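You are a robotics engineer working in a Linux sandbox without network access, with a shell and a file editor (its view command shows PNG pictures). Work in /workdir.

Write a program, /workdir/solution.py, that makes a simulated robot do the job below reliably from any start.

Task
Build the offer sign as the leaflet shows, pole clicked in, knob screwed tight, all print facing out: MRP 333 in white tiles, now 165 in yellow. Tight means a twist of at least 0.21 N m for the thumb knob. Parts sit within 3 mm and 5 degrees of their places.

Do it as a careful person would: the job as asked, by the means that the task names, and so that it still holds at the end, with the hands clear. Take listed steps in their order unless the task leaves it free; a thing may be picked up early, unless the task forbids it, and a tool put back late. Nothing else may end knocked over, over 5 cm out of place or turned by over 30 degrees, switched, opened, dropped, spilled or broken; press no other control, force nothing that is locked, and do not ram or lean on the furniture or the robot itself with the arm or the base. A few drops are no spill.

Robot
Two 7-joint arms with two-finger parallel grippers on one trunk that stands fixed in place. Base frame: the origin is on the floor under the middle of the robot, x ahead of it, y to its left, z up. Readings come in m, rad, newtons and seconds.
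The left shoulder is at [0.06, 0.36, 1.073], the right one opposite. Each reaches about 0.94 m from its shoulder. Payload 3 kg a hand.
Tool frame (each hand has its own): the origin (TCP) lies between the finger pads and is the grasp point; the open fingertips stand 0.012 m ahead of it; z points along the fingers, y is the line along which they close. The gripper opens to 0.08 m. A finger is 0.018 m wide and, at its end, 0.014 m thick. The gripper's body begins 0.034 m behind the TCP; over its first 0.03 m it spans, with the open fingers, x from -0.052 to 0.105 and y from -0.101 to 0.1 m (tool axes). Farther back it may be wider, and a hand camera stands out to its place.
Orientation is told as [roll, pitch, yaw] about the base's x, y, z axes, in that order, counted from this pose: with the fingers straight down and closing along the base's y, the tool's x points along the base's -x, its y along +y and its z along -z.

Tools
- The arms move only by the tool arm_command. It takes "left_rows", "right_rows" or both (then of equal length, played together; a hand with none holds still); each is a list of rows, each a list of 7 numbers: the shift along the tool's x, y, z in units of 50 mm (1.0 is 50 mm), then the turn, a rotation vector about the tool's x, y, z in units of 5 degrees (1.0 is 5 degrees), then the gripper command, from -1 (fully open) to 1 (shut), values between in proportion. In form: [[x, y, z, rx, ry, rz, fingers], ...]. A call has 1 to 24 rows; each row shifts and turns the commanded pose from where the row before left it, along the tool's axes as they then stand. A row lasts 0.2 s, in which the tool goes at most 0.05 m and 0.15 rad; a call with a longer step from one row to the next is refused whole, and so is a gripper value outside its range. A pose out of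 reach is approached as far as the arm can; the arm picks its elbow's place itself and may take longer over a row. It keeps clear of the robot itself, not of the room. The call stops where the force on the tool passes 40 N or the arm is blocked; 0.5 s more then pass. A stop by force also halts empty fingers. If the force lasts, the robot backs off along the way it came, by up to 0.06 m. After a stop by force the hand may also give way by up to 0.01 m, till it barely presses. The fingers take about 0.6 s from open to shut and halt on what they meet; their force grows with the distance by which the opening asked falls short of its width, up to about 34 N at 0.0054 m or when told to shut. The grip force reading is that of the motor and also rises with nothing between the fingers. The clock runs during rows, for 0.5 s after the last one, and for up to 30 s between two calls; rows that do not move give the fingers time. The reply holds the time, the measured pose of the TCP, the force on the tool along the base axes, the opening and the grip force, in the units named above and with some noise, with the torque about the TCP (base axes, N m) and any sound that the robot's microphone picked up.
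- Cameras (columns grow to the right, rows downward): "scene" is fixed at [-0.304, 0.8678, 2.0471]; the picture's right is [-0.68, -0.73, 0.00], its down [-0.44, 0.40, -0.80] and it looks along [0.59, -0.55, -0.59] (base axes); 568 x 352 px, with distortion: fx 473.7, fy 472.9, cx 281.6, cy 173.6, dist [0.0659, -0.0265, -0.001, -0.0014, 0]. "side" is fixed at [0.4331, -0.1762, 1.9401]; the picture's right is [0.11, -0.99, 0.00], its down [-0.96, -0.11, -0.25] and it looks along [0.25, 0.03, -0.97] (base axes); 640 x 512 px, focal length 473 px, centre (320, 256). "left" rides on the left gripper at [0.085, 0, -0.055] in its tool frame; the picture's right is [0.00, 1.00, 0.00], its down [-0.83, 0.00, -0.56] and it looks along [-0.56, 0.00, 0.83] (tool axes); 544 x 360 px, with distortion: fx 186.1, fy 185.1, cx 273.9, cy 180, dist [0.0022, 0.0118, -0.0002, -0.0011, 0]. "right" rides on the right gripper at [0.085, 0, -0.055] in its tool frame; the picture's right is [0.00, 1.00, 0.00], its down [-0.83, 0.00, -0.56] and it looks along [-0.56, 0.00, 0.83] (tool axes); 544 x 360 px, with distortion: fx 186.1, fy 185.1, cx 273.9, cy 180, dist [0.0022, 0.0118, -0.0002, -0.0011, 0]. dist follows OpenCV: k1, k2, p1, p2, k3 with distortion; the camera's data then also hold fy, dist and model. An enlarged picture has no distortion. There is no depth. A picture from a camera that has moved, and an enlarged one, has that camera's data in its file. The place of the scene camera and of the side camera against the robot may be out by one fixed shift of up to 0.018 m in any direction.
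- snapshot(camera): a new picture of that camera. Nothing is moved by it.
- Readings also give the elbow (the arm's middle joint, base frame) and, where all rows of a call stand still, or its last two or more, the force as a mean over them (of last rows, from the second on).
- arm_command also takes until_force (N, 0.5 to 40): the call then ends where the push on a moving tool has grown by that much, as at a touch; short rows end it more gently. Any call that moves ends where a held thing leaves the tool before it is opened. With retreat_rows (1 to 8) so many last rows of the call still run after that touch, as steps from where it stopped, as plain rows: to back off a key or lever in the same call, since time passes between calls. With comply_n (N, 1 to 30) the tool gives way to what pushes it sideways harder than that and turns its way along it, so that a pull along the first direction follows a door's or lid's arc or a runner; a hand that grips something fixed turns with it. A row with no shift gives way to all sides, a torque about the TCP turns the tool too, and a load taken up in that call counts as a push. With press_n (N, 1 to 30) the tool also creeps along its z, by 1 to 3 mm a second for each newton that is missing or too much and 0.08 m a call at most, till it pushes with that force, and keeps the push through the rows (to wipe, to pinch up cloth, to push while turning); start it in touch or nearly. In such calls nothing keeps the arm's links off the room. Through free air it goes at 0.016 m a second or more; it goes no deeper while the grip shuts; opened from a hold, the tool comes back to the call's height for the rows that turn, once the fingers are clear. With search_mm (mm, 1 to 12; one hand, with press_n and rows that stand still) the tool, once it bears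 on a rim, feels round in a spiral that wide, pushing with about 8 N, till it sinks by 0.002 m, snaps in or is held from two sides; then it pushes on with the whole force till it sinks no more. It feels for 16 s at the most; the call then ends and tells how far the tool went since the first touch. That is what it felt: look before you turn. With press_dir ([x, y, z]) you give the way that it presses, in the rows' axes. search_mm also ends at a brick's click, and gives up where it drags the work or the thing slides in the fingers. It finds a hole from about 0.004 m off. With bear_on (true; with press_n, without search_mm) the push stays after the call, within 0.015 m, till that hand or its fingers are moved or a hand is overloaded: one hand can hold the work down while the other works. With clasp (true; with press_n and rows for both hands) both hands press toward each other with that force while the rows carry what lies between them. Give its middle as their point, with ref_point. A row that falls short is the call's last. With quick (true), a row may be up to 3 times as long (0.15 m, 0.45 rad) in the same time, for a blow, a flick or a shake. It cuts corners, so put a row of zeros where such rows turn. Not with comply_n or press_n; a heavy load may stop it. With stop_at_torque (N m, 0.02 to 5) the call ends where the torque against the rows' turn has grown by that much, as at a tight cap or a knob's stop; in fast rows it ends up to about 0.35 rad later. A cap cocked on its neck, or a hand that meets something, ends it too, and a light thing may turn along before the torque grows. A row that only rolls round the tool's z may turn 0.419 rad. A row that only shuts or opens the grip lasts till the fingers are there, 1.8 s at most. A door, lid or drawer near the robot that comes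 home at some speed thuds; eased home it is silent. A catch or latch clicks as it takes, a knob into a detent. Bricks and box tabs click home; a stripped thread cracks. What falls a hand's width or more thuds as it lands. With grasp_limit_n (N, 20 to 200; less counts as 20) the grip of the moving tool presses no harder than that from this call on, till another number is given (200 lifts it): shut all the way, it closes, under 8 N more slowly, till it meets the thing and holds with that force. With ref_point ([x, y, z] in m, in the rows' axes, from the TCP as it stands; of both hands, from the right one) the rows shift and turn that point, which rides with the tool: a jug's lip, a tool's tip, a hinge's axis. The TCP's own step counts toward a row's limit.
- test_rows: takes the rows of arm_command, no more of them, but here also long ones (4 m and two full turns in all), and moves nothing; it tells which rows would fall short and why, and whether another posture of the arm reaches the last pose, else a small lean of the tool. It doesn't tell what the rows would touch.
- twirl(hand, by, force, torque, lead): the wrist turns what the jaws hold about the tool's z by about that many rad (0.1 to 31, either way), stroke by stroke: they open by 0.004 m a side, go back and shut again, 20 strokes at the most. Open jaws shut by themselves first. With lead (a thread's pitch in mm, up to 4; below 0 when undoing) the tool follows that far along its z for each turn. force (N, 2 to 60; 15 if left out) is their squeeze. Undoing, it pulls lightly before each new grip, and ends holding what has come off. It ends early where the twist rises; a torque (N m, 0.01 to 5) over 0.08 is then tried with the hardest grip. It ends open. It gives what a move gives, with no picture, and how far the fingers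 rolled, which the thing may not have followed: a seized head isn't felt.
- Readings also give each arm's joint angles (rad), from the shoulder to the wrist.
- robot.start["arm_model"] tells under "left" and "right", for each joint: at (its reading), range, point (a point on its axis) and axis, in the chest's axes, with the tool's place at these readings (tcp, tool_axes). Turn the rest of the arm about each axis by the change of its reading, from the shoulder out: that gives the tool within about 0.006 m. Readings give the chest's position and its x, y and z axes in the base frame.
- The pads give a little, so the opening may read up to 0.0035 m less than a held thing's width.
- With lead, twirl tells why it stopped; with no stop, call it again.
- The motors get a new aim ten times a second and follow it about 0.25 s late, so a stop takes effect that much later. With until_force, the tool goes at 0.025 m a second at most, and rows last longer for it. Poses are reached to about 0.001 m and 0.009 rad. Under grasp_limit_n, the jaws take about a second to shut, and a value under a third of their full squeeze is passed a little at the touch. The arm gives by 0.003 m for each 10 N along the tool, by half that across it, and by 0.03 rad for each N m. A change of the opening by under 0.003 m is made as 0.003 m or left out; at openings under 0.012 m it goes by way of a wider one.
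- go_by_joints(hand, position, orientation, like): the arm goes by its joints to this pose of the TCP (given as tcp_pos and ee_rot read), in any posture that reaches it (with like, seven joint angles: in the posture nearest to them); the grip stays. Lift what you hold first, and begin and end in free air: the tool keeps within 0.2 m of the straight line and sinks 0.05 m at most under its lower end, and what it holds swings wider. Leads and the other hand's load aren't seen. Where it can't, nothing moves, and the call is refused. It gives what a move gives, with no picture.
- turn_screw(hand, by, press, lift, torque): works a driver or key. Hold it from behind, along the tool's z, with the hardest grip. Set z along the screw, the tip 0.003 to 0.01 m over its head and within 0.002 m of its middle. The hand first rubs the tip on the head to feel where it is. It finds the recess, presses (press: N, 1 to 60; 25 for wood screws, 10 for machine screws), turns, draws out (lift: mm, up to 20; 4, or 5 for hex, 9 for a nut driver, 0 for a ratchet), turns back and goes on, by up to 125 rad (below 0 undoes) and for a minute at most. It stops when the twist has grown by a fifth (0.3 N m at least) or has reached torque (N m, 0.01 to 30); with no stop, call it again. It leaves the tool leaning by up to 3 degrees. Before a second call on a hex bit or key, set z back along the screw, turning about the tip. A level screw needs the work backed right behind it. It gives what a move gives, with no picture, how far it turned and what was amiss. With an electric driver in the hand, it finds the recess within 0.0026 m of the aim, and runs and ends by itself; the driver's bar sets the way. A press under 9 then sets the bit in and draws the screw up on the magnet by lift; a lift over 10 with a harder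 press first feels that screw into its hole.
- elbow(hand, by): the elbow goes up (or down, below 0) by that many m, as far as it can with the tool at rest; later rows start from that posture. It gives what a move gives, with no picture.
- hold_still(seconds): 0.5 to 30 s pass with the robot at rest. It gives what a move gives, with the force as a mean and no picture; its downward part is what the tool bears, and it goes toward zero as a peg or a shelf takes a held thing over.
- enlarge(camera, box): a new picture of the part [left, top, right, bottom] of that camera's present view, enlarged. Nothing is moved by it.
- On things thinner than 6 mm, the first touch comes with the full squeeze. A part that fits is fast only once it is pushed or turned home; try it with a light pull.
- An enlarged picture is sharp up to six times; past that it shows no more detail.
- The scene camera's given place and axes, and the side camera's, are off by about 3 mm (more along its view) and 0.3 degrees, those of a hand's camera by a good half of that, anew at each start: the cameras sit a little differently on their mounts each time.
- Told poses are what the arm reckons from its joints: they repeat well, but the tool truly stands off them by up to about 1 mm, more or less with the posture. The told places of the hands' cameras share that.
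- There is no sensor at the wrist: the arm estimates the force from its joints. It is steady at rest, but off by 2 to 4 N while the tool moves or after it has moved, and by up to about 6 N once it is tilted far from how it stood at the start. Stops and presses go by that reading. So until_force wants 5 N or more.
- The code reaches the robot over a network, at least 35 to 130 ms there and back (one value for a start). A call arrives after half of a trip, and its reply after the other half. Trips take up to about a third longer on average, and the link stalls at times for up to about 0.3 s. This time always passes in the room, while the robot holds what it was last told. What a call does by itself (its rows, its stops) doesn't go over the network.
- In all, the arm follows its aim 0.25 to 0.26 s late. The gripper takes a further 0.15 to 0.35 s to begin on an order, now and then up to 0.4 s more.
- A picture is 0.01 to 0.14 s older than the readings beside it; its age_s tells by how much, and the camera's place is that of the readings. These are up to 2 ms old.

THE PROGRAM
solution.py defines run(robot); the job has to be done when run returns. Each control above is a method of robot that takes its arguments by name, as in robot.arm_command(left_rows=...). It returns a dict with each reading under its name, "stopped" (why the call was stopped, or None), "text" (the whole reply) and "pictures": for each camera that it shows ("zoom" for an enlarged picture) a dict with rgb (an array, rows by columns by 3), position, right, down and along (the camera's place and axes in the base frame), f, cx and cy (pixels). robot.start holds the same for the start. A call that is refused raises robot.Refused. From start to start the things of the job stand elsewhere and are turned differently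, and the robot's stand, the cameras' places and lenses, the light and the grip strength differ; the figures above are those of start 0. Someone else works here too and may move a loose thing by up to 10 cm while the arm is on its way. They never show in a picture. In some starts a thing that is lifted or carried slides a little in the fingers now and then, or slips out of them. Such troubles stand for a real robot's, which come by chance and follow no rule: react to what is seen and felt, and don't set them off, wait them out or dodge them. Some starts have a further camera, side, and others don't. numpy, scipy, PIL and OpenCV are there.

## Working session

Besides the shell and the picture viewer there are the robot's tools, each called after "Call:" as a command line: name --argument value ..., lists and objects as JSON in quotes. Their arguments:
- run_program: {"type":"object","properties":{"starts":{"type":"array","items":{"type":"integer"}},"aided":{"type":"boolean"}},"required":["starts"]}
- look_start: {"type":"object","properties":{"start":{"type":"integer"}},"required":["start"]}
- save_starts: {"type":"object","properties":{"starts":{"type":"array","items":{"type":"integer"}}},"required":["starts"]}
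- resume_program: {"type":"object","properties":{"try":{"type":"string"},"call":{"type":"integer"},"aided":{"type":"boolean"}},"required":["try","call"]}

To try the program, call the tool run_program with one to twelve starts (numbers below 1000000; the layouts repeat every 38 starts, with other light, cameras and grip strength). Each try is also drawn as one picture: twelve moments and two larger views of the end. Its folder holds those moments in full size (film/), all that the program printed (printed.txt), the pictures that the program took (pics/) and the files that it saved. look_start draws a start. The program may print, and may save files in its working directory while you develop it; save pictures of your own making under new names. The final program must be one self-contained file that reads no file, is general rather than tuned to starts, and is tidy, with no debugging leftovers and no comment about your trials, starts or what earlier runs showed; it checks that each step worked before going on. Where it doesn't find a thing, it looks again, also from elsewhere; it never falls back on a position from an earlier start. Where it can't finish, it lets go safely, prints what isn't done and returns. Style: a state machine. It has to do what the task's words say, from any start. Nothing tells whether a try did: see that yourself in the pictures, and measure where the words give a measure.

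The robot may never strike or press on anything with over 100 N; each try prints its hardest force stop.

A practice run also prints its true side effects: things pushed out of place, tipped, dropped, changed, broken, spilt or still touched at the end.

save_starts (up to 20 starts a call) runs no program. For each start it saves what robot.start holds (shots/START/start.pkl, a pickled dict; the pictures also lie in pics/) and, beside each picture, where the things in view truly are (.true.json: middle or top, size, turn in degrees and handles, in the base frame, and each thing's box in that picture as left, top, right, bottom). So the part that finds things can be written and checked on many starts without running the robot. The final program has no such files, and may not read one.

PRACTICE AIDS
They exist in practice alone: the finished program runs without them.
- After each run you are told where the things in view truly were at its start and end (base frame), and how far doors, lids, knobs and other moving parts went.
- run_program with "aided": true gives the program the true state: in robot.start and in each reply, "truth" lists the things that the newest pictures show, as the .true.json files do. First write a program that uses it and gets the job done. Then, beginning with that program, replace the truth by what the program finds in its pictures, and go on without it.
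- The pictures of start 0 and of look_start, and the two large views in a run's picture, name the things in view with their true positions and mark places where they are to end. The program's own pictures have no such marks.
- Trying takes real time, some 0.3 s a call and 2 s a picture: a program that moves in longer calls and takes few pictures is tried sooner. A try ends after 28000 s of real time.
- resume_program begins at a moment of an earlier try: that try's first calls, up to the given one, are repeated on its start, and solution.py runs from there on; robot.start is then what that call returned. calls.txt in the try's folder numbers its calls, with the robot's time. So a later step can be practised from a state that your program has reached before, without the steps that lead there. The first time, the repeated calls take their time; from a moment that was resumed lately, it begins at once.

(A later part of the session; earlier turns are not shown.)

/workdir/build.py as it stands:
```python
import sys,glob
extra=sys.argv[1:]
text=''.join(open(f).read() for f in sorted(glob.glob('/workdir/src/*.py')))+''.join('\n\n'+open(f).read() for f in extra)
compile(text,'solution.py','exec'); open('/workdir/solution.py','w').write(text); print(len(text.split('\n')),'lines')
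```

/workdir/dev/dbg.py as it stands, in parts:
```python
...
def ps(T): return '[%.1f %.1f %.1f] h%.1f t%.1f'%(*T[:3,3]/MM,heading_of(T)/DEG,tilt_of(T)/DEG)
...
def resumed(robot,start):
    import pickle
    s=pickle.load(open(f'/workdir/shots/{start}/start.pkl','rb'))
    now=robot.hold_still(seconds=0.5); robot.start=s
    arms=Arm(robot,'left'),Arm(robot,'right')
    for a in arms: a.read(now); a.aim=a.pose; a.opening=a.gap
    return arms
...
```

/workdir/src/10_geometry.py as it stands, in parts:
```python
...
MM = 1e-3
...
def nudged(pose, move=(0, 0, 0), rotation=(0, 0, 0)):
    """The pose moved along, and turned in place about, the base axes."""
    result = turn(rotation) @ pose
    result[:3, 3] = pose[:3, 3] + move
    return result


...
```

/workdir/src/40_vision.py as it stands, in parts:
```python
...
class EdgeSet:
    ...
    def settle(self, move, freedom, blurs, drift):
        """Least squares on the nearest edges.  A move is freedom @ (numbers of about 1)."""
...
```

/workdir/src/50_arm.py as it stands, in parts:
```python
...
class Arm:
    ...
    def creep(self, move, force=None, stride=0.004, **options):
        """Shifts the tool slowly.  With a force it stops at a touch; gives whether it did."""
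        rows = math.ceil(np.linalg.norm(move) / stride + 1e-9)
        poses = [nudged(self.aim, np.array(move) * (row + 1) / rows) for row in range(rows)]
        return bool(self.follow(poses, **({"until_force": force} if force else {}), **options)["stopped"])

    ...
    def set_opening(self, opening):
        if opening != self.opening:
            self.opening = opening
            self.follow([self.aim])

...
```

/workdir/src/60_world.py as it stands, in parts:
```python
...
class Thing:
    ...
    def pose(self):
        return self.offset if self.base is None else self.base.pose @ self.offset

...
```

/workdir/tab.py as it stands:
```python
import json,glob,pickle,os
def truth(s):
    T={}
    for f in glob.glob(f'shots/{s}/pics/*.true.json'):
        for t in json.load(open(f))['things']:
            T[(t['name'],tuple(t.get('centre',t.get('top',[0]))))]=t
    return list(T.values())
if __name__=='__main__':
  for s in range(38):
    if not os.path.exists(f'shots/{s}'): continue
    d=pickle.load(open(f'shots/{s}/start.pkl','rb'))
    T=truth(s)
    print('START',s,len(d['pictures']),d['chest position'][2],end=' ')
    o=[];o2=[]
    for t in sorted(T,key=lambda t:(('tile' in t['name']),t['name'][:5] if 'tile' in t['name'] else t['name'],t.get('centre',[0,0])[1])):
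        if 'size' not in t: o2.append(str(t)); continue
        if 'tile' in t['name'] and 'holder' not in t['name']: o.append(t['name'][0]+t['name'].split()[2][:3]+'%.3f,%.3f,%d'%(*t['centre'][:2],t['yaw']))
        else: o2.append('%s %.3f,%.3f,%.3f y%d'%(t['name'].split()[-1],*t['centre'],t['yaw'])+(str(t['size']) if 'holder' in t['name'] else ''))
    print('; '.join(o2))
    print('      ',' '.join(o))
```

```bash
cd /workdir && cat dev/e9.py dev/e11.py; python3 tab.py | head -50
```

```text
def G(point,spin=0,lean=0): return at(point)@turn(EZ,spin*DEG)@turn(EX,lean*DEG)@turn(EZ,math.pi/2)@DOWN
def seen(arm,name,shape,pose,F,others=(),zs=None):
    pts=shape.corners if zs is None else shape.points[(shape.points[:,2]>zs[0]*MM)&(shape.points[:,2]<zs[1]*MM)]
    v=arm.look_at(carry(pose,pts)); m=fit(shape,pose,[v],F,others); print(name,ps(pose),'->',ps(m.pose),round(m.score,2)); snap(name,[v],[(shape,m.pose),*others]); return m.pose
def run(robot):
    T={t['name']:tpose(t) for t in robot.start['truth'] if t['name'] in SHAPES}
    L,R=Arm(robot,'left'),Arm(robot,'right')
    for a in (L,R): a.calibrate(); print(a.side,(invert(a.told_mount)@a.mount)[:3,3]/MM,a.white)
    L.go(shift(0.45,0.42,1.15)@DOWN)
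    LV=freedoms(move=(4,4,0.7),rotation=(0,0,2))
    foot,pole,frame,knob=[T[k] for k in('sign foot','sign pole','sign frame','thumb knob')]
    g=G((0,0,158)); R.go(raised(pole@g,0.09)); R.set_opening(0.04); R.go(raised(pole@g,0.05))
    pole=seen(R,'pole',POLE,pole,LV,zs=(100,190))
    R.go(raised(pole@g,0.028)); R.settle(raised(pole@g,0.028)); R.creep((0,0,-0.028),10); R.set_opening(0); print('gap',R.gap)
    held=invert(R.pose)@pole
    R.creep((0,0,0.035),stride=0.01); R.go(raised(R.aim,0.11))
    goal=foot@at(POLE_IN_FOOT)
    R.go(raised(goal@invert(held),0.14),raised(goal@invert(held),0.06))
    foot=seen(R,'foot',FOOT,foot,LV,[(POLE,R.pose@held)]); goal=foot@at(POLE_IN_FOOT)
    R.go(raised(goal@invert(held),0.042))
    v=R.look_at(carry(foot,[(-.02,0,.02),(.02,0,.075)])); m=fit(FOOT,foot,[v],freedoms(move=(2,2,0)),[(POLE,R.pose@held)]); foot=m.pose; print(ps(foot),m.score)
    m=fit(POLE,R.pose@held,[v],freedoms(R.pose,(2,1,0),(0,0,0))); print('in hand',(invert(R.pose@held)@m.pose)[:3,3]/MM,m.score); held=invert(R.pose)@m.pose; snap('mouth',[v],[(FOOT,foot),(POLE,m.pose)])
    goal=foot@at(POLE_IN_FOOT)
    R.settle(raised(goal@invert(held),0.04),held[:3,3])
    print('touch',R.creep((0,0,-0.045),12),ps(R.pose@held),R.force)
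    r=R.press(30,12); print(tail(r),ps(R.pose@held),R.force)
    if "snap" not in r["text"]:
        r=R.follow([nudged(R.aim,(0,0,-0.001*k)) for k in range(1,9)],until_force=9); print(tail(r),ps(R.pose@held),R.force)
    r=R.read(robot.hold_still(seconds=0.5)); print(ps(R.pose@held),R.force)
    R.set_opening(0.05); R.go(raised(R.aim,0.05)); pole=goal
    pole=seen(R,'pole',POLE,pole,LV,zs=(100,190)); R.go(raised(R.aim,0.06))
    g=G((0,0,110),180); R.go(raised(frame@g,0.16),raised(frame@g,0.05))
    frame=seen(R,'frame',FRAME,frame,LV)
    R.go(raised(frame@g,0.025)); R.settle(raised(frame@g,0.025)); R.creep((0,0,-0.025),10); R.set_opening(0); print('gap',R.gap)
    held=invert(R.pose)@frame
    R.creep((0,0,0.02),stride=0.01); R.go(raised(R.aim,0.18))
    goal=pole@at(FRAME_ON_POLE)
    R.go(raised(goal@invert(held),0.142),raised(goal@invert(held),0.066))
    v=R.look_at(carry(R.pose@held,FRAME.corners)); m=fit(FRAME,R.pose@held,[v],freedoms(R.pose,(2,1,2),(.5,3,.5)),pivot=R.pose[:3,3]); print('in hand',ps(R.pose@held),ps(m.pose),m.score); held=invert(R.pose)@m.pose; snap('held',[v],[(FRAME,m.pose),(POLE,pole)])
    pole=seen(R,'pole',POLE,pole,freedoms(move=(2,2,0)),[(FRAME,R.pose@held)],zs=(150,190)); goal=pole@at(FRAME_ON_POLE)
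    R.settle(raised(goal@invert(held),0.06),carry(held,(0,0,0.069)))
    print('touch',R.creep((0,0,-0.068),12),ps(R.pose@held),R.force,ps(goal))
    R.set_opening(0.05); R.go(raised(R.aim,0.05))
    frame=seen(R,'frame',FRAME,goal,freedoms(move=(2,2,2),rotation=(1,1,2)))
    truths(robot,'sign foot','sign pole','sign frame')
    R.go(raised(R.aim,0.05))
    knob=standing(knob[:3,3],0); g=G((0,0,18),0,0)
    R.go(raised(knob@g,0.26),raised(knob@g,0.04)); knob=seen(R,'knob',KNOB,knob,freedoms(move=(4,4,0.5)))
    R.settle(raised(knob@g,0.025)); R.creep((0,0,-0.025),10); R.set_opening(0); print('gap',R.gap)
    held=invert(R.pose)@knob
    R.go(raised(R.aim,0.26)); goal=pole@at(KNOB_ON_POLE)
    R.go(raised(goal@invert(held),0.075),raised(goal@invert(held),0.02))
    pole=seen(R,'stud',POLE,pole,freedoms(move=(2,2,0)),[(FRAME,frame),(KNOB,R.pose@held)],zs=(165,190)); goal=pole@at(KNOB_ON_POLE)
    R.settle(raised(goal@invert(held),0.011),held[:3,3])
    print('touch',R.creep((0,0,-0.011),6,stride=0.002),ps(R.pose@held),R.force,ps(goal))
    R.look_at(carry(goal,KNOB.corners))
    for k in range(4):
        r=R.read(robot.twirl(hand='right',by=20,force=15,torque=0.3,lead=1)); print(tail(r),ps(R.pose@held),R.force,R.torque)
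        R.look_at(carry(goal,KNOB.corners))
        truths(robot,'thumb knob','sign foot')
        if r['stopped']: break
def run(robot):
    import json; TT=json.load(open('/workdir/runs/017_start37/pics/000_side.true.json')) if False else None
    L,R=resumed(robot,37)
    R.go(raised(R.aim,0.06)); R.set_opening(0.08); R.go(shift(0.42,-0.45,1.17)@DOWN)
    for a in (L,R): a.calibrate()
    TT=list({str(t['centre']):t for c in ('side','scene','left','right') for t in robot.snapshot(camera=c)['truth']}.values())
    frame=standing((0.6477,-0.0736,0.9425),2.5*DEG)
    def tile(name,k=0): return tpose(sorted([t for t in TT if t['name']==name],key=lambda t:-t['centre'][1])[k])
    LV=freedoms(move=(3,3,0.7),rotation=(0,0,1))
    for name,k,S,H,W,slot in (('yellow number one tile',0,YELLOW_TILE,61,40,YELLOW_SLOTS[0]),('yellow number five tile',0,YELLOW_TILE,61,40,YELLOW_SLOTS[1]),('white number three tile',0,WHITE_TILE,43,30,WHITE_SLOTS[0]),('white number three tile',1,WHITE_TILE,43,30,WHITE_SLOTS[1])):
        p=tile(name,k); g=G((0,-3,H+4.5),0,28)
        L.go(raised(p@g,0.16)); L.set_opening((W+3.2)*MM if W==40 else 0.04); L.go(raised(p@g,0.03)); print('open',L.gap)
        p=seen(L,name,S,p,LV)
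        L.settle(raised(p@g,0.012)); print('touch',L.creep((0,0,-0.012),6)); L.set_opening(0); print('gap',L.gap)
        held=invert(L.pose)@p
        print('pull',L.creep((0,0,0.022),30),L.force); L.go(raised(L.aim,0.05))
        v=L.look_at(carry(L.pose@held,S.corners)); m=fit(S,L.pose@held,[v],freedoms(L.pose,(2,1,2),(1,4,1)),pivot=L.pose[:3,3]); print('in hand',ps(L.pose@held),ps(m.pose),round(m.score,2)); held=invert(L.pose)@m.pose; snap('held',[v],[(S,m.pose)])
        goal=frame@at(slot)
        L.go(raised(L.aim,0.1),nudged(raised(goal@invert(held),0.09),(-0.04,0,0)),raised(goal@invert(held),0.03))
        v=L.look_at(carry(goal,[(-.06,0,0),(.06,0,.09)])); m=fit(FRAME,frame,[v],freedoms(move=(2,2,1),rotation=(.7,.7,1.5)),[(S,L.pose@held)]); print('frame',ps(frame),ps(m.pose),round(m.score,2)); frame=m.pose; goal=frame@at(slot)
        m=fit(S,L.pose@held,[v],freedoms(L.pose,(1,1,1),(1,2,1)),pivot=L.pose[:3,3]); print('in hand',ps(L.pose@held),ps(m.pose),round(m.score,2)); held=invert(L.pose)@m.pose; snap('slot',[v],[(S,m.pose),(FRAME,frame)])
        L.settle(raised(goal@invert(held),0.019),held[:3,3])
        print('touch',L.creep((0,0,-0.011),7,stride=0.002),ps(L.pose@held),ps(goal),L.force)
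        L.set_opening((W+8)*MM); L.go(raised(L.aim,0.02))
        now=seen(L,'released',S,raised(goal,0.004),freedoms(move=(1,1,6),rotation=(2,2,1)),[(FRAME,frame)])
        L.set_opening(0); r=L.follow([raised(L.aim,-0.002*k) for k in range(1,20)],until_force=12); print(tail(r),ps(L.pose@held),L.force)
        L.go(raised(L.aim,0.03)); L.set_opening(0.05)
        now=seen(L,'pressed',S,goal,freedoms(move=(1,1,4),rotation=(2,2,1)),[(FRAME,frame)])
        T=robot.snapshot(camera='left')['truth']; print('   true',[(ps(tpose(t)),t['tilt']) for t in T if t['name']==name and t['centre'][2]>.95])
        L.go(nudged(L.aim,(-0.04,0,0.06)))
    L.go(shift(0.45,0.42,1.17)@DOWN)
    for name,S,H,slot,spin in (('name plate',PLATE,45,PLATE_SLOT,90),('offer disc',DISC,91,DISC_SLOT,90)):
        p=tile(name); g=G((0,0,H-3),spin,0)
        R.go(raised(p@g,0.2)); R.set_opening(0.03); R.go(raised(p@g,0.04))
        p=seen(R,name,S,p,LV)
        R.settle(raised(p@g,0.02)); print('touch',R.creep((0,0,-0.02),6)); R.set_opening(0); print('gap',R.gap)
        held=invert(R.pose)@p
        print('pull',R.creep((0,0,0.022),30),R.force); goal=frame@at(slot); R.go(raised(R.aim,0.2),raised(goal@invert(held),0.06),raised(goal@invert(held),0.03))
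        v=R.look_at(carry(goal,[(-.07,0,0),(.07,0,.09)])); m=fit(FRAME,frame,[v],freedoms(move=(2,2,1),rotation=(.7,.7,1.5)),[(S,R.pose@held)]); print('frame',ps(frame),ps(m.pose),round(m.score,2)); frame=m.pose; goal=frame@at(slot)
        m=fit(S,R.pose@held,[v],freedoms(R.pose,(1,1,1),(0,2,0)),pivot=R.pose[:3,3]); print('in hand',ps(R.pose@held),ps(m.pose),round(m.score,2)); held=invert(R.pose)@m.pose; snap('slot',[v],[(S,m.pose),(FRAME,frame)])
        R.settle(raised(goal@invert(held),0.019),held[:3,3])
        r=R.follow([raised(R.aim,-0.002*k) for k in range(1,14)],until_force=12); print(tail(r),ps(R.pose@held),ps(goal),R.force)
        R.set_opening(0.012); R.go(raised(R.aim,0.04))
        T=robot.snapshot(camera='right')['truth']; print('   true',[(ps(tpose(t)),t['tilt']) for t in T if t['name']==name])
        R.go(raised(R.aim,0.03),nudged(R.aim,(-0.05,-0.15,0.03)))
    R.go(shift(0.42,-0.45,1.17)@DOWN)
    L.go(shift(0.42,-0.02,1.1)@turn(EY,-20*DEG)@DOWN); L.look_at(carry(frame,FRAME.corners),0.05)
START 0 4 1.073 plate 0.695,-0.305,0.906 y-90; disc 0.715,-0.415,0.929 y-90; foot 0.785,-0.107,0.900 y-101; frame 0.814,-0.353,0.944 y-90; pole 0.850,-0.493,0.974 y-90; knob 0.657,-0.395,0.888 y-45
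       wthr0.702,0.071,-90 wtwo0.702,0.128,-90 wthr0.702,0.185,-90 weig0.702,0.242,-90 wthr0.702,0.299,-90 ysix0.758,0.071,-90 yeig0.758,0.128,-90 yone0.758,0.185,-90 ysev0.758,0.242,-90 yfiv0.758,0.299,-90
START 1 4 1.0729 plate 0.644,-0.234,0.906 y-93; disc 0.659,-0.344,0.929 y-93; foot 0.759,-0.046,0.900 y-91; frame 0.761,-0.287,0.944 y-93; pole 0.790,-0.429,0.974 y-93; knob 0.913,-0.400,0.888 y-25
       wthr0.652,0.121,-90 wtwo0.652,0.178,-90 wthr0.652,0.235,-90 weig0.652,0.292,-90 wthr0.652,0.349,-90 ysix0.708,0.121,-90 yeig0.708,0.178,-90 yone0.708,0.235,-90 ysev0.708,0.292,-90 yfiv0.708,0.349,-90
START 2 4 1.0732 plate 0.695,-0.155,0.906 y-90; disc 0.715,-0.265,0.929 y-90; foot 0.764,0.040,0.900 y-75; frame 0.814,-0.203,0.944 y-90; pole 0.850,-0.343,0.974 y-90; knob 0.882,-0.422,0.888 y46; holder 0.730,0.335,0.887 y-90[0.29, 0.1, 0.023]
       wthr0.702,0.221,-90 wtwo0.702,0.278,-90 wthr0.702,0.335,-90 weig0.702,0.392,-90 wthr0.702,0.449,-90 ysix0.758,0.221,-90 yone0.758,0.335,-90 ysev0.758,0.392,-90 yfiv0.758,0.449,-90
START 3 4 1.073 plate 0.695,-0.205,0.906 y-90; disc 0.715,-0.315,0.929 y-90; foot 0.776,-0.020,0.900 y-86; frame 0.814,-0.253,0.944 y-90; pole 0.850,-0.393,0.974 y-90; knob 0.696,-0.474,0.888 y-43
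       wthr0.702,0.171,-90 wtwo0.702,0.228,-90 wthr0.702,0.285,-90 weig0.702,0.342,-90 wthr0.702,0.399,-90 ysix0.758,0.171,-90 yeig0.758,0.228,-90 yone0.758,0.285,-90 ysev0.758,0.342,-90 yfiv0.758,0.399,-90
START 4 4 1.0729 plate 0.648,-0.171,0.906 y-90; disc 0.669,-0.281,0.929 y-90; foot 0.746,0.040,0.900 y-94; frame 0.767,-0.218,0.944 y-90; pole 0.804,-0.358,0.974 y-90; knob 0.911,-0.294,0.888 y-79; holder 0.680,0.335,0.887 y-90[0.29, 0.1, 0.023]
       wthr0.652,0.221,-90 wtwo0.652,0.278,-90 wthr0.652,0.335,-90 weig0.652,0.392,-90 wthr0.652,0.449,-90 ysix0.708,0.221,-90 yone0.708,0.335,-90 ysev0.708,0.392,-90 yfiv0.708,0.449,-90
START 5 4 1.0729 plate 0.648,-0.231,0.906 y-97; disc 0.654,-0.343,0.929 y-97; foot 0.740,-0.008,0.900 y-90; frame 0.763,-0.296,0.944 y85; holder 0.713,-0.310,0.895 y-97[0.27, 0.2, 0.038]; pole 0.778,-0.437,0.974 y-97; {'name': 'sponge', 'centre': [0.885, -0.21, 0.892], 'corners': [[0.921, -0.25, 0.879], [0.908, -0.162, 0.879], [0.849, -0.17, 0.893], [0.862, -0.259, 0.905]], 'top_z': 0.908, 'box': [103, 243, 150, 267]}; knob 0.681,-0.221,0.896 y79
       wthr0.652,0.171,-90 wtwo0.652,0.228,-90 wthr0.652,0.285,-90 weig0.652,0.342,-90 wthr0.652,0.399,-90 ysix0.708,0.171,-90 yone0.708,0.285,-90 yfiv0.708,0.399,-90
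START 6 4 1.0732 plate 0.645,-0.105,0.906 y-90; disc 0.665,-0.215,0.929 y-90; foot 0.709,0.092,0.900 y-103; frame 0.764,-0.153,0.944 y-90; pole 0.800,-0.293,0.974 y-90; knob 0.905,-0.200,0.888 y-132
       wthr0.652,0.271,-90 wtwo0.652,0.328,-90 wthr0.652,0.385,-90 weig0.652,0.442,-90 wthr0.652,0.499,-90 ysix0.708,0.271,-90 yeig0.708,0.328,-90 yone0.708,0.385,-90 ysev0.708,0.442,-90 yfiv0.708,0.499,-90
START 7 4 1.0731 plate 0.595,-0.155,0.906 y-90; disc 0.615,-0.265,0.929 y-90; foot 0.683,0.031,0.900 y-83; frame 0.714,-0.203,0.944 y-90; pole 0.750,-0.343,0.974 y-90; knob 0.555,-0.335,0.888 y99
       wthr0.602,0.221,-90 wtwo0.602,0.278,-90 wthr0.602,0.335,-90 weig0.602,0.392,-90 wthr0.602,0.449,-90 ysix0.658,0.221,-90 yeig0.658,0.278,-90 yone0.658,0.335,-90 ysev0.658,0.392,-90 yfiv0.658,0.449,-90
START 8 4 1.0731 plate 0.595,-0.205,0.906 y-90; disc 0.615,-0.315,0.929 y-90; foot 0.677,0.000,0.900 y-94; frame 0.714,-0.253,0.944 y-90; holder 0.670,-0.275,0.895 y-90[0.27, 0.2, 0.038]; pole 0.750,-0.393,0.974 y-90; knob 0.750,-0.457,0.888 y-138
       wthr0.602,0.171,-90 wtwo0.602,0.228,-90 wthr0.602,0.285,-90 weig0.602,0.342,-90 wthr0.602,0.399,-90 ysix0.658,0.171,-90 yeig0.658,0.228,-90 yone0.658,0.285,-90 yfiv0.658,0.399,-90
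START 9 4 1.073 plate 0.651,-0.314,0.906 y-92; disc 0.667,-0.425,0.929 y-92; foot 0.772,-0.116,0.900 y-83; frame 0.768,-0.366,0.944 y-92; pole 0.800,-0.507,0.974 y-92; knob 0.692,-0.506,0.896 y-36
       wthr0.652,0.071,-90 wtwo0.652,0.128,-90 wthr0.652,0.185,-90 weig0.652,0.242,-90 wthr0.652,0.299,-90 ysix0.708,0.071,-90 yeig0.708,0.128,-90 yone0.708,0.185,-90 ysev0.708,0.242,-90 yfiv0.708,0.299,-90
START 10 4 1.0729 plate 0.595,-0.105,0.906 y-90; disc 0.615,-0.215,0.929 y-90; foot 0.656,0.087,0.900 y-97; frame 0.679,-0.352,0.942 y90; pole 0.750,-0.293,0.974 y-90; knob 0.536,-0.096,0.888 y-142
       wthr0.602,0.271,-90 wtwo0.602,0.328,-90 wthr0.602,0.385,-90 weig0.602,0.442,-90 wthr0.602,0.499,-90 ysix0.658,0.271,-90 yeig0.658,0.328,-90 yone0.658,0.385,-90 ysev0.658,0.442,-90 yfiv0.658,0.499,-90
START 11 4 1.0731 plate 0.645,-0.305,0.906 y-90; disc 0.665,-0.415,0.929 y-90; foot 0.717,-0.109,0.900 y-95; frame 0.849,-0.421,0.943 y2; pole 0.800,-0.493,0.974 y-90; knob 0.644,-0.580,0.888 y-152; holder 0.680,0.185,0.887 y-90[0.29, 0.1, 0.023]
       wthr0.652,0.071,-90 wtwo0.652,0.128,-90 wthr0.652,0.185,-90 weig0.652,0.242,-90 wthr0.652,0.299,-90 ysix0.708,0.071,-90 yone0.708,0.185,-90 ysev0.708,0.242,-90 yfiv0.708,0.299,-90
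START 12 4 1.073 plate 0.702,-0.143,0.906 y-93; disc 0.716,-0.254,0.929 y-93; foot 0.786,0.039,0.900 y-91; frame 0.818,-0.197,0.944 y-93; holder 0.773,-0.217,0.895 y-93[0.27, 0.2, 0.038]; pole 0.847,-0.339,0.974 y-93; knob 0.873,-0.422,0.888 y12
       wthr0.702,0.221,-90 wtwo0.702,0.278,-90 wthr0.702,0.335,-90 weig0.702,0.392,-90 wthr0.702,0.449,-90 ysix0.758,0.221,-90 yone0.758,0.335,-90 ysev0.758,0.392,-90 yfiv0.758,0.449,-90
START 13 4 1.073 plate 0.695,-0.255,0.906 y-90; disc 0.715,-0.365,0.929 y-90; foot 0.781,-0.060,0.900 y-108; frame 0.814,-0.303,0.944 y-90; pole 0.850,-0.443,0.974 y-90; knob 0.783,-0.503,0.888 y57
       wthr0.702,0.121,-90 wtwo0.702,0.178,-90 wthr0.702,0.235,-90 weig0.702,0.292,-90 wthr0.702,0.349,-90 ysix0.758,0.121,-90 yeig0.758,0.178,-90 yone0.758,0.235,-90 ysev0.758,0.292,-90 yfiv0.758,0.349,-90
START 14 4 1.073 plate 0.598,-0.118,0.906 y-90; disc 0.618,-0.228,0.929 y-90; foot 0.674,0.090,0.900 y-72; frame 0.717,-0.166,0.944 y-90; holder 0.673,-0.188,0.895 y-90[0.27, 0.2, 0.038]; pole 0.753,-0.306,0.974 y-90; {'name': 'sponge', 'centre': [0.835, -0.11, 0.892], 'corners': [[0.871, -0.15, 0.879], [0.858, -0.062, 0.879], [0.799, -0.07, 0.893], [0.812, -0.159, 0.905]], 'top_z': 0.908, 'box': [87, 212, 137, 238]}; knob 0.656,-0.381,0.888 y84
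       wthr0.602,0.271,-90 wtwo0.602,0.328,-90 wthr0.602,0.385,-90 weig0.602,0.442,-90 wthr0.602,0.499,-90 ysix0.658,0.271,-90 yone0.658,0.385,-90 yfiv0.658,0.499,-90
START 15 4 1.0731 plate 0.595,-0.155,0.906 y-90; disc 0.615,-0.265,0.929 y-90; foot 0.666,0.040,0.900 y-76; frame 0.714,-0.203,0.944 y-90; holder 0.670,-0.225,0.895 y-90[0.27, 0.2, 0.038]; pole 0.750,-0.343,0.974 y-90; knob 0.828,-0.251,0.888 y-159
       wthr0.602,0.221,-90 wtwo0.602,0.278,-90 wthr0.602,0.335,-90 weig0.602,0.392,-90 wthr0.602,0.449,-90 ysix0.658,0.221,-90 yone0.658,0.335,-90 ysev0.658,0.392,-90 yfiv0.658,0.449,-90
START 16 4 1.073 plate 0.695,-0.305,0.906 y-90; disc 0.715,-0.415,0.929 y-90; foot 0.766,-0.120,0.900 y-87; frame 0.814,-0.353,0.944 y-90; pole 0.850,-0.493,0.974 y-90; knob 0.925,-0.459,0.888 y-80
       wthr0.702,0.071,-90 wtwo0.702,0.128,-90 wthr0.702,0.185,-90 weig0.702,0.242,-90 wthr0.702,0.299,-90 ysix0.758,0.071,-90 yeig0.758,0.128,-90 yone0.758,0.185,-90 ysev0.758,0.242,-90 yfiv0.758,0.299,-90
START 17 4 1.0731 plate 0.595,-0.155,0.906 y-90; disc 0.615,-0.265,0.929 y-90; foot 0.717,0.038,0.900 y-79; frame 0.714,-0.203,0.944 y-90; holder 0.670,-0.225,0.895 y-90[0.27, 0.2, 0.038]; pole 0.750,-0.343,0.974 y-90; {'name': 'sponge', 'centre': [0.835, -0.16, 0.892], 'corners': [[0.871, -0.2, 0.879], [0.858, -0.112, 0.879], [0.799, -0.12, 0.893], [0.812, -0.209, 0.905]], 'top_z': 0.908, 'box': [81, 231, 130, 256]}; knob 0.656,-0.407,0.888 y107
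       wthr0.602,0.221,-90 wtwo0.602,0.278,-90 wthr0.602,0.335,-90 weig0.602,0.392,-90 wthr0.602,0.449,-90 ysix0.658,0.221,-90 yone0.658,0.335,-90 yfiv0.658,0.449,-90
START 18 4 1.0728 plate 0.585,-0.139,0.906 y-89; disc 0.607,-0.249,0.929 y-89; foot 0.669,0.091,0.900 y-97; frame 0.837,0.072,0.936 y103; holder 0.661,-0.207,0.895 y-89[0.27, 0.2, 0.038]; pole 0.744,-0.324,0.974 y-89; knob 0.712,-0.265,0.896 y-2
       wthr0.602,0.271,-90 wtwo0.602,0.328,-90 wthr0.602,0.385,-90 weig0.602,0.442,-90 wthr0.602,0.499,-90 ysix0.658,0.271,-90 yeig0.658,0.328,-90 yone0.658,0.385,-90 yfiv0.658,0.499,-90
START 19 4 1.0729 plate 0.695,-0.155,0.906 y-90; disc 0.715,-0.265,0.929 y-90; foot 0.768,0.033,0.900 y-92; frame 0.814,-0.203,0.944 y-90; holder 0.770,-0.225,0.895 y-90[0.27, 0.2, 0.038]; pole 0.850,-0.343,0.974 y-90; knob 0.960,-0.359,0.888 y-66
       wthr0.702,0.221,-90 wtwo0.702,0.278,-90 wthr0.702,0.335,-90 weig0.702,0.392,-90 wthr0.702,0.449,-90 ysix0.758,0.221,-90 yeig0.758,0.278,-90 yone0.758,0.335,-90 yfiv0.758,0.449,-90
START 20 4 1.073 plate 0.702,-0.275,0.906 y-93; disc 0.715,-0.386,0.929 y-93; foot 0.773,-0.054,0.900 y-100; frame 0.806,-0.328,0.944 y96; pole 0.845,-0.471,0.974 y-93; knob 0.976,-0.440,0.888 y-22; holder 0.730,0.235,0.887 y-90[0.29, 0.1, 0.023]
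       wthr0.702,0.121,-90 wtwo0.702,0.178,-90 wthr0.702,0.235,-90 weig0.702,0.292,-90 wthr0.702,0.349,-90 ysix0.758,0.121,-90 yone0.758,0.235,-90 ysev0.758,0.292,-90 yfiv0.758,0.349,-90
START 21 4 1.073 plate 0.545,-0.255,0.906 y-90; disc 0.565,-0.365,0.929 y-90; card 0.866,0.339,1.214 y-90; foot 0.670,-0.077,0.900 y-89; frame 0.664,-0.303,0.944 y-90; holder 0.620,-0.325,0.895 y-90[0.27, 0.2, 0.038]; pole 0.700,-0.443,0.974 y-90; knob 0.806,-0.387,0.888 y-6
       wthr0.552,0.121,-90 wthr0.552,0.235,-90 weig0.552,0.292,-90 wthr0.552,0.349,-90 ysix0.608,0.121,-90 yone0.608,0.235,-90 ysev0.608,0.292,-90 yfiv0.608,0.349,-90
START 22 4 1.073 plate 0.595,-0.155,0.906 y-90; disc 0.615,-0.265,0.929 y-90; foot 0.709,0.022,0.900 y-91; frame 0.714,-0.203,0.944 y-90; pole 0.750,-0.343,0.974 y-90; knob 0.607,-0.415,0.888 y-152
       wthr0.602,0.221,-90 wtwo0.602,0.278,-90 wthr0.602,0.335,-90 weig0.602,0.392,-90 wthr0.602,0.449,-90 ysix0.658,0.221,-90 yeig0.658,0.278,-90 yone0.658,0.335,-90 ysev0.658,0.392,-90 yfiv0.658,0.449,-90
START 23 4 1.0729 plate 0.695,-0.205,0.906 y-90; disc 0.715,-0.315,0.929 y-90; foot 0.772,-0.016,0.900 y-89; frame 0.814,-0.253,0.944 y-90; pole 0.850,-0.393,0.974 y-90; knob 0.646,-0.487,0.888 y-23
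       wthr0.702,0.171,-90 wtwo0.702,0.228,-90 wthr0.702,0.285,-90 weig0.702,0.342,-90 wthr0.702,0.399,-90 ysix0.758,0.171,-90 yeig0.758,0.228,-90 yone0.758,0.285,-90 ysev0.758,0.342,-90 yfiv0.758,0.399,-90
START 24 4 1.0729 plate 0.548,-0.168,0.906 y-90; disc 0.568,-0.278,0.929 y-90; foot 0.605,0.036,0.900 y-102; frame 0.667,-0.215,0.944 y-90; pole 0.704,-0.355,0.974 y-90; knob 0.834,-0.252,0.888 y-178
       wthr0.552,0.221,-90 wtwo0.552,0.278,-90 wthr0.552,0.335,-90 weig0.552,0.392,-90 wthr0.552,0.449,-90 ysix0.608,0.221,-90 yeig0.608,0.278,-90 yone0.608,0.335,-90 ysev0.608,0.392,-90 yfiv0.608,0.449,-90
```

View /workdir/start0/pics/000_scene.png

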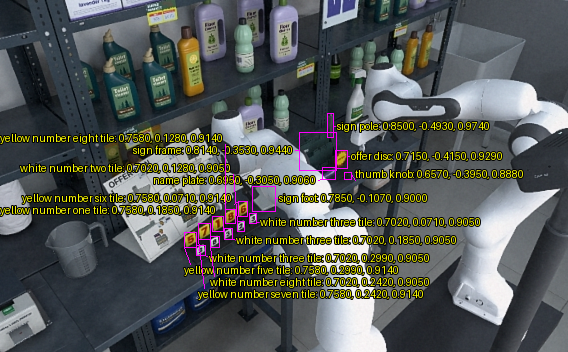

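```bash
cd /workdir && timeout 550 python3 dev/plan38.py $(seq 0 37); timeout 100 python3 dev/why.py
```

```text
 0 d50 R 20/0.2  c24 R 20/0.2  R 17/0.2    --NONE--  L 28/0.0e > L 28/0.0e L 28/0.0e L 28/0.0e L 35/0.1e R 28/0.0e   --NONE--  R  0/0.0  2s
 1 d52 R 10/0.2  c29 R 10/0.1  R  9/0.2  R 20/0.5  L 28/0.0e > L 28/0.0e L 28/0.0e L 28/0.0e L 28/0.0e L 28/0.0e L 18/0.6  R  0/0.1  1s
 2 d54 L 20/0.2  c21 R 20/0.2  R 17/0.4  R 20/0.2  L 28/0.0e > L 28/0.0e L 28/0.0e L 28/0.0e L 28/0.0e > L 28/0.0e   --NONE--  R 36/0.7  1s
 3 d84 R 20/0.3  c22 R 20/0.2  R 17/0.2  R 10/0.1  L 28/0.0e > L 28/0.0e L 28/0.0e L 28/0.0e L 28/0.0e > L 28/0.0e   --NONE--  R  0/0.1  1s
 4 d44 L 10/0.1  c44 R 20/0.2  R 17/0.3  R 20/0.5  L 28/0.0e > L 28/0.0e L 28/0.0e L 28/0.0e L 28/0.0e L 28/0.0e   --NONE--  R 18/0.2  1s
 5 d52 R 10/0.2  c50 R 10/0.1  R  9/0.3  R 40/0.7  L 28/0.0e > L 28/0.0e L 28/0.0e L 28/0.0e L 28/0.0e L 28/0.0e   --NONE--  R  0/0.0  3s
 6 d 0               R 40/0.4    --NONE--    --NONE--  L 28/0.0e L 28/0.0e L 28/0.0e L 28/0.0e L 28/0.0e L 28/0.0e L  9/0.2  R 18/0.2  0s
 7 d 0               R 10/0.2  R 17/0.2  R 10/0.2  L 28/0.0e L 42/0.1e L 28/0.0e L 28/0.0e L 28/0.0e L 28/0.0e L  0/0.0  R 18/0.2  1s
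 8 d 0               R 10/0.1  R  9/0.1  R 10/0.1  L 28/0.0e L 28/0.0e L 28/0.0e L 28/0.0e L 28/0.0e L 28/0.0e L  9/0.1  R  0/0.0  1s
 9 d38 R 10/0.1  c29 R 10/0.1  R  9/0.1  R 10/0.1  L 28/0.0e L 35/0.1e L 49/0.3e L 35/0.1e R 28/0.0e R 28/0.0e R 27/0.4  R  0/0.2  1s
10 d 0               R 20/0.2  R 17/0.4  L  0/0.0  L 28/0.0e L 42/0.1e L 28/0.0e L 28/0.0e L 28/0.0e L 28/0.0e L  0/0.0  R  9/0.1  1s
11 d 0               R 10/0.1    --NONE--  R 10/0.1  L 28/0.0e L 35/0.1e L 28/0.0e L 28/0.0e R 28/0.0e R 28/0.0e   --NONE--  R  0/0.0  1s
12 d82 L 20/0.3  c21 R 20/0.2  R 17/0.3  R 20/0.2  L 28/0.0e > L 28/0.0e L 28/0.0e L 28/0.0e L 28/0.0e > L 28/0.0e   --NONE--  R 18/0.2  1s
13 d60 R 20/0.2  c17 R 20/0.2  R 17/0.2  R 10/0.1  L 28/0.0e > L 28/0.0e L 28/0.0e L 28/0.0e L 28/0.0e L 28/0.0e   --NONE--  R  0/0.0  1s
14 d 0               R 20/0.2  R 17/0.4  R 20/0.2  L 28/0.0e > L 28/0.0e L 28/0.0e L 28/0.0e L 28/0.0e L 28/0.0e L  0/0.0  L 18/0.2  1s
15 d 0               R 10/0.1  R 17/0.2  R 10/0.1  L 28/0.0e > L 28/0.0e L 28/0.0e L 28/0.0e L 28/0.0e L 28/0.0e L  0/0.0  R 18/0.2  1s
16 d30 R 10/0.1  c22 R 20/0.2  R  9/0.1    --NONE--  L 28/0.0e > L 28/0.0e L 49/0.2e L 35/0.1e R 35/0.1e R 28/0.0e R 36/0.8  R  0/0.2  1s
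17 d10 L  0/0.0  c20 R 20/0.2  R 17/0.4  R 20/0.2  L 28/0.0e L 28/0.0e L 28/0.0e L 28/0.0e L 28/0.0e L 28/0.0e L  0/0.0  L 27/0.3  1s
18 d 0               R 20/0.2  L 10/0.8  R 20/0.2  L 28/0.0e L 28/0.0e L 28/0.0e L 28/0.0e L 28/0.0e L 28/0.0e L  0/0.0  R  9/0.1  1s
19 d68 L 20/0.2  c25 R 20/0.2  R 17/0.3  R 40/0.7  L 28/0.0e > L 28/0.0e L 28/0.0e L 28/0.0e L 28/0.0e > L 28/0.0e   --NONE--  R 18/0.2  1s
20 d60 R 20/0.2  c40 R 20/0.2  R  9/0.4    --NONE--  L 28/0.0e > L 28/0.0e L 28/0.0e L 28/0.0e L 28/0.0e L 28/0.0e   --NONE--  R  0/0.0  1s
21 d 0               R  0/0.0  R  0/0.0  R 10/0.1  L 28/0.0e L 28/0.0e L 28/0.0e L 28/0.0e L 28/0.0e L 28/0.0e L  9/0.1  R  0/0.0  1s
22 d14 L  0/0.1  c16 R 20/0.2  R 17/0.2  R 20/0.2  L 28/0.0e L 28/0.0e L 28/0.0e L 28/0.0e L 28/0.0e L 28/0.0e L  0/0.0  R  9/0.1  1s
23 d80 R 20/0.2  c28 R 20/0.2  R 17/0.2  R 10/0.1  L 28/0.0e > L 28/0.0e L 28/0.0e L 28/0.0e L 28/0.0e > L 28/0.0e   --NONE--  R  0/0.1  1s
24 d 0               R  0/0.0  R  0/0.0  R 20/0.2  L 28/0.0e L 28/0.0e L 28/0.0e L 28/0.0e L 28/0.0e L 28/0.0e L  9/0.1  R  0/0.0  1s
25 d30 L 10/0.1  c20 R 10/0.1  R 17/0.2  R 10/0.1  L 28/0.0e > L 28/0.0e L 28/0.0e L 28/0.0e L 28/0.0e L 28/0.0e   --NONE--  R  0/0.1  1s
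26 d42 R 10/0.1  c19 R 10/0.1  R  9/0.1  R 10/0.1  L 28/0.0e L 42/0.1e L 28/0.0e L 28/0.0e L 28/0.0e R 28/0.0e L 27/0.6  R  9/0.1  1s
27 d 0               R  0/0.0  R  0/0.0  R 20/0.2  L 28/0.0e L 28/0.0e L 28/0.0e L 28/0.0e L 28/0.0e L 28/0.0e R  9/0.1  R  0/0.0  1s
28 d68 L 20/0.2  c26 R 20/0.2  R 17/0.2  R 10/0.1  L 28/0.0e > L 28/0.0e L 28/0.0e L 28/0.0e L 28/0.0e > L 28/0.0e   --NONE--  R  0/0.1  1s
29 d40 R 10/0.1  c28 R 20/0.2  R 17/0.2  R 10/0.1  L 28/0.0e > L 28/0.0e L 28/0.0e L 28/0.0e L 28/0.0e L 42/0.1e   --NONE--  R  0/0.1  1s
30 d 0               R 20/0.2  R 17/0.2  R 20/0.2  L 28/0.0e > L 28/0.0e L 28/0.0e L 28/0.0e L 28/0.0e L 28/0.0e L  0/0.0  L 18/0.2  1s
31 d16 L 10/0.1  c48 R 20/0.2  R 17/0.4  R 20/0.2  L 28/0.0e > L 28/0.0e L 28/0.0e L 28/0.0e L 28/0.0e L 28/0.0e L 18/0.2  R 36/0.4  1s
32 d50 L 10/0.2  c35 R 20/0.2  R 17/0.4  R 20/0.2  L 28/0.0e > L 28/0.0e L 28/0.0e L 28/0.0e L 28/0.0e > L 28/0.0e   --NONE--  R 18/0.2  1s
33 d88 L 30/0.3  c18 R 30/0.3    --NONE--  R 30/0.3  L 28/0.0e > L 28/0.0e L 28/0.0e L 28/0.0e L 28/0.0e L 42/0.1e   --NONE--  R 27/0.3  1s
34 d 0               R  0/0.0  R  0/0.2  L  0/0.0  L 28/0.0e L 28/0.0e L 28/0.0e L 28/0.0e L 28/0.0e L 28/0.0e L  0/0.0  R  0/0.0  1s
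35 d42 R 10/0.1  c35 R 10/0.1  R  9/0.1  R 10/0.1  L 28/0.0e L 42/0.1e L 49/0.2e L 35/0.1e R 28/0.0e R 28/0.0e R 27/0.4  R  0/0.2  1s
36 d 0               R  0/0.0  R  0/0.0  R  0/0.0  L 28/0.0e L 28/0.0e L 28/0.0e L 28/0.0e L 28/0.0e L 28/0.0e L  9/0.1  R  0/0.0  1s
37 d 0               R  0/0.0  R  0/0.0  R  0/0.0  L 28/0.0e > L 28/0.0e L 28/0.0e L 28/0.0e L 28/0.0e L 28/0.0e L  9/0.1  R  0/0.0  1s
0 knob [657.0 -395.0 876.0] h45.0 t0.0 -> [776.2 -115.0 1061.2] h-11.0 t0.0
   R 10/0.1  cam [-0.7 -0.7 -0.2] z [ 0.1  0.1 -1. ] | take parts holder:f-3,disc:f-10,disc:h-14 | leave 
   R 10/0.1  cam [ 1.  -0.3  0.2] z [ 0.2 -0.  -1. ] | take parts holder:f-1,name plate:h-2,disc:h-20 | leave 
   R 10/0.1  cam [-1.   0.3 -0.2] z [ 0.2 -0.  -1. ] | take parts holder:f-1,name plate:h-2 | leave 
   R 10/0.1  cam [-1.  -0.3 -0.2] z [ 0.2  0.  -1. ] | take parts holder:f-1 | leave 
   R 10/0.1  cam [-0.3 -1.  -0.2] z [ 0.   0.2 -1. ] | take parts holder:f-3,disc:f-18,disc:h-22 | leave 
   R 10/0.1  cam [ 0.7 -0.7  0.2] z [ 0.1 -0.1 -1. ] | take parts holder:f-3,name plate:f-3,name plate:h-7,disc:h-13 | leave 
   R 10/0.1  cam [-0.7  0.7 -0.2] z [ 0.1 -0.1 -1. ] | take parts holder:f-3,name plate:f-3,name plate:h-7 | leave 
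   R 10/0.1  cam [ 0.3 -1.  -0.2] z [-0.   0.2 -1. ] | take parts holder:f-3,disc:f-18,disc:h-22 | leave 
16 knob [925.0 -459.0 876.0] h10.0 t0.0 -> [777.9 -117.8 1061.2] h3.0 t0.0
   R 40/0.4  cam [-0.8 -0.1 -0.6] z [ 0.6  0.1 -0.8] | take station:h-21,parts holder:h-8,disc:arm-27 | leave 
   R 40/0.4  cam [ 0.7 -0.3  0.6] z [ 0.6 -0.2 -0.8] | take station:h-6,disc:arm-40 | leave 
   R 40/0.4  cam [-0.7  0.3 -0.6] z [ 0.6 -0.2 -0.8] | take station:h-21,parts holder:h-4,disc:arm-40 | leave 
   R 30/0.5  cam [ 0.8 -0.3  0.5] z [ 0.5 -0.2 -0.9] | take station:h-0,disc:arm-8 | leave 
   R 30/0.5  cam [-0.8  0.3 -0.5] z [ 0.5 -0.2 -0.9] | take station:h-1,parts holder:h-3,disc:arm-8 | leave 
20 knob [976.0 -440.0 876.0] h68.0 t0.0 -> [754.4 -61.3 1061.2] h-10.0 t0.0
11 frame [847.9 -390.3 882.5] h92.0 t0.0 -> [758.8 -112.7 942.4] h-5.0 t0.0
33 frame [844.7 -153.0 883.5] h0.0 t0.0 -> [761.0 73.5 942.4] h-2.0 t0.0
25 name plate [651.0 -181.0 883.5] h-4.0 t0.0 -> [707.1 46.1 1047.8] h1.0 t0.0
   L 18/0.2  cam [ 0.1  0.9 -0.3] z [-0.  -0.3 -1. ] | take frame:h-20,frame:arm-7 | leave 
   R 18/0.3  cam [-0.1 -0.9 -0.3] z [ 0.   0.3 -1. ] | take disc:h-2 | leave 
   L 27/0.3  cam [ 0.1  0.9 -0.5] z [-0.  -0.5 -0.9] | take frame:h-20,frame:arm-19 | leave 
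   R 27/0.3  cam [-0.1 -0.9 -0.5] z [ 0.   0.5 -0.9] | take disc:h-2 | leave 
   L  9/0.3  cam [ 0.1  1.  -0.2] z [-0.  -0.2 -1. ] | take frame:h-14 | leave 
   L 36/0.4  cam [ 0.1  0.8 -0.6] z [-0.  -0.6 -0.8] | take frame:h-20,frame:arm-22 | leave 
   R 36/0.4  cam [-0.1 -0.8 -0.6] z [ 0.   0.6 -0.8] | take parts holder:h-4,disc:h-2 | leave frame:h-5
   R  9/0.4  cam [-0.1 -1.  -0.2] z [ 0.   0.2 -1. ] | take disc:h-2 | leave 
3 name plate [695.0 -205.0 883.5] h0.0 t0.0 -> [710.8 25.1 1047.8] h4.0 t0.0
   R 18/0.2  cam [-0.  -1.  -0.3] z [ 0.   0.3 -1. ] | take disc:h-2 | leave 
   R 27/0.3  cam [-0.  -0.9 -0.5] z [ 0.   0.5 -0.9] | take disc:h-2 | leave 
   R  9/0.3  cam [-0.  -1.  -0.2] z [ 0.   0.2 -1. ] | take disc:h-2 | leave 
   R 36/0.4  cam [-0.  -0.8 -0.6] z [ 0.   0.6 -0.8] | take parts holder:h-4,disc:h-2 | leave frame:h-5
   R 18/0.4  cam [-0.  -1.  -0.3] z [ 0.   0.3 -1. ] | take disc:h-2 | leave knob:f-3
   R 45/0.5  cam [-0.  -0.7 -0.7] z [ 0.   0.7 -0.7] | take parts holder:h-5,disc:h-6 | leave frame:h-15
   R  9/0.5  cam [-0.  -1.  -0.2] z [ 0.   0.2 -1. ] | take disc:h-2 | leave knob:f-3
   L 45/0.5  cam [ 0.   0.7 -0.7] z [-0.  -0.7 -0.7] | take foot:h-4,pole:arm-23,frame:f-7,frame:h-41,frame:arm-50,knob:arm-23 | leave 
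```

```bash
cd /workdir && sed -n 76,92p runs/017_start37/calls.txt | cut -c1-200; tail -n 22 runs/017_start37/printed.txt | cut -c1-260; ls runs
```

```text
76 95.7 s arm_command
77 96.5 s arm_command
78 98.4 s arm_command
79 98.5 s enlarge
80 160.3 s twirl
81 160.4 s enlarge
82 160.5 s snapshot
83 160.6 s snapshot
84 221.8 s twirl
85 221.9 s enlarge
86 222.0 s snapshot
87 222.1 s snapshot
88 257.4 s twirl
89 257.5 s enlarge
90 257.6 s snapshot
91 257.7 s snapshot
frame [694.8 -303.0 883.5] h0.0 t0.0 -> [693.0 -303.4 884.4] h-0.0 t0.0 0.64
gap 0.0238
in hand [647.1 -73.5 1008.4] h3.1 t0.1 [648.1 -73.8 1008.7] h3.1 t0.3 0.6877588083124772
pole [648.9 -73.4 888.2] h3.1 t0.0 -> [647.8 -73.7 888.2] h3.1 t0.0 0.57
touch True [647.5 -73.8 942.8] h3.1 t0.2 [ 0.8 -0.1  0.4] [647.8 -73.7 942.7] h3.1 t0.0
frame [647.8 -73.7 942.7] h3.1 t0.0 -> [647.0 -73.8 943.2] h2.6 t0.7 0.69
   true sign foot [('[647.9 -72.8 875.9] h3.0 t0.0', 0)]
   true sign pole [('[648.0 -74.0 888.5] h3.0 t0.0', 0)]
   true sign frame [('[647.7 -73.4 941.5] h3.0 t0.0', 1)]
knob [522.0 -523.0 876.0] h0.0 t0.0 -> [523.3 -523.5 875.5] h0.0 t0.0 0.67
gap 0.0272
stud [647.8 -73.7 888.2] h3.1 t0.0 -> [647.4 -74.0 888.2] h3.1 t0.0 0.87
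touch True [647.2 -73.9 1068.6] h3.0 t0.1 [-0.4 -0.6 -0.4] [647.4 -74.0 1061.6] h3.1 t0.0
time: 160.3 | fingers rolled: 16.93 | strokes: 6 [647.6 -74.2 1065.7] h-67.0 t0.6 [0.1 0.2 0.5] [-0.17  0.05  0.03]
   true thumb knob [('[648.0 -74.0 1064.0] h38.0 t0.0', 0)]
   true sign foot [('[647.9 -72.8 875.9] h3.0 t0.0', 0)]
time: 221.8 | fingers rolled: 15.708 | strokes: 6 [646.8 -73.7 1062.4] h-67.6 t0.5 [-0.2  0.8  0.8] [-0.1  -0.08  0.13]
   true thumb knob [('[648.0 -74.0 1062.0] h-143.0 t0.0', 0)]
   true sign foot [('[647.9 -72.8 875.9] h3.0 t0.0', 0)]
time: 257.4 | fingers rolled: 4.73 | strokes: 4 | stopped: the twist at the wrist rose to the torque asked for [647.6 -74.2 1062.7] h56.9 t0.9 [0.  0.4 0.5] [-0.15 -0.1  -0.08]
   true thumb knob [('[648.0 -74.0 1061.0] h-75.0 t0.0', 0)]
   true sign foot [('[647.9 -72.8 875.9] h3.0 t0.0', 0)]
002_start1
004_start0
005_start0
006_start34
007_start21
008_start21
009_start21
010_start21
011_start0
011_start1
011_start10
011_start11
011_start2
011_start3
011_start4
011_start5
011_start6
011_start7
011_start8
011_start9
012_start22
013_start22
014_start37
015_start37
016_start37
017_start37
018_start37
019_start37
020_start37
021_start37
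022_start37
023_start37
```

```bash
cd /workdir && cat > dev/e12.py <<'EOF'
def run(robot):
    L,R=resumed(robot,37); R.opening=0
    def state(tag):
        T=robot.snapshot(camera='right')['truth']
        print(tag,[(t['centre'],t['yaw'],t['tilt']) for t in T if t['name']=='thumb knob'],ps(R.pose),round(R.gap,4),R.force)
    home=R.pose.copy(); state('start')
    R.set_opening(0.048); robot.hold_still(seconds=2); state('released')
    for off in (1.0,1.8,2.6):
        R.settle(home); R.set_opening(0); R.creep((0,0,0.006),15); state('lifted')
        R.settle(nudged(home,(0,off*MM,0.004))); print('touch',R.creep((0,0,-0.008),6,stride=0.002)); state('down %.1f'%off)
        R.set_opening(0.048); robot.hold_still(seconds=2); state('released')
EOF
python3 build.py dev/dbg.py dev/e12.py
```

```text
1243 lines
```

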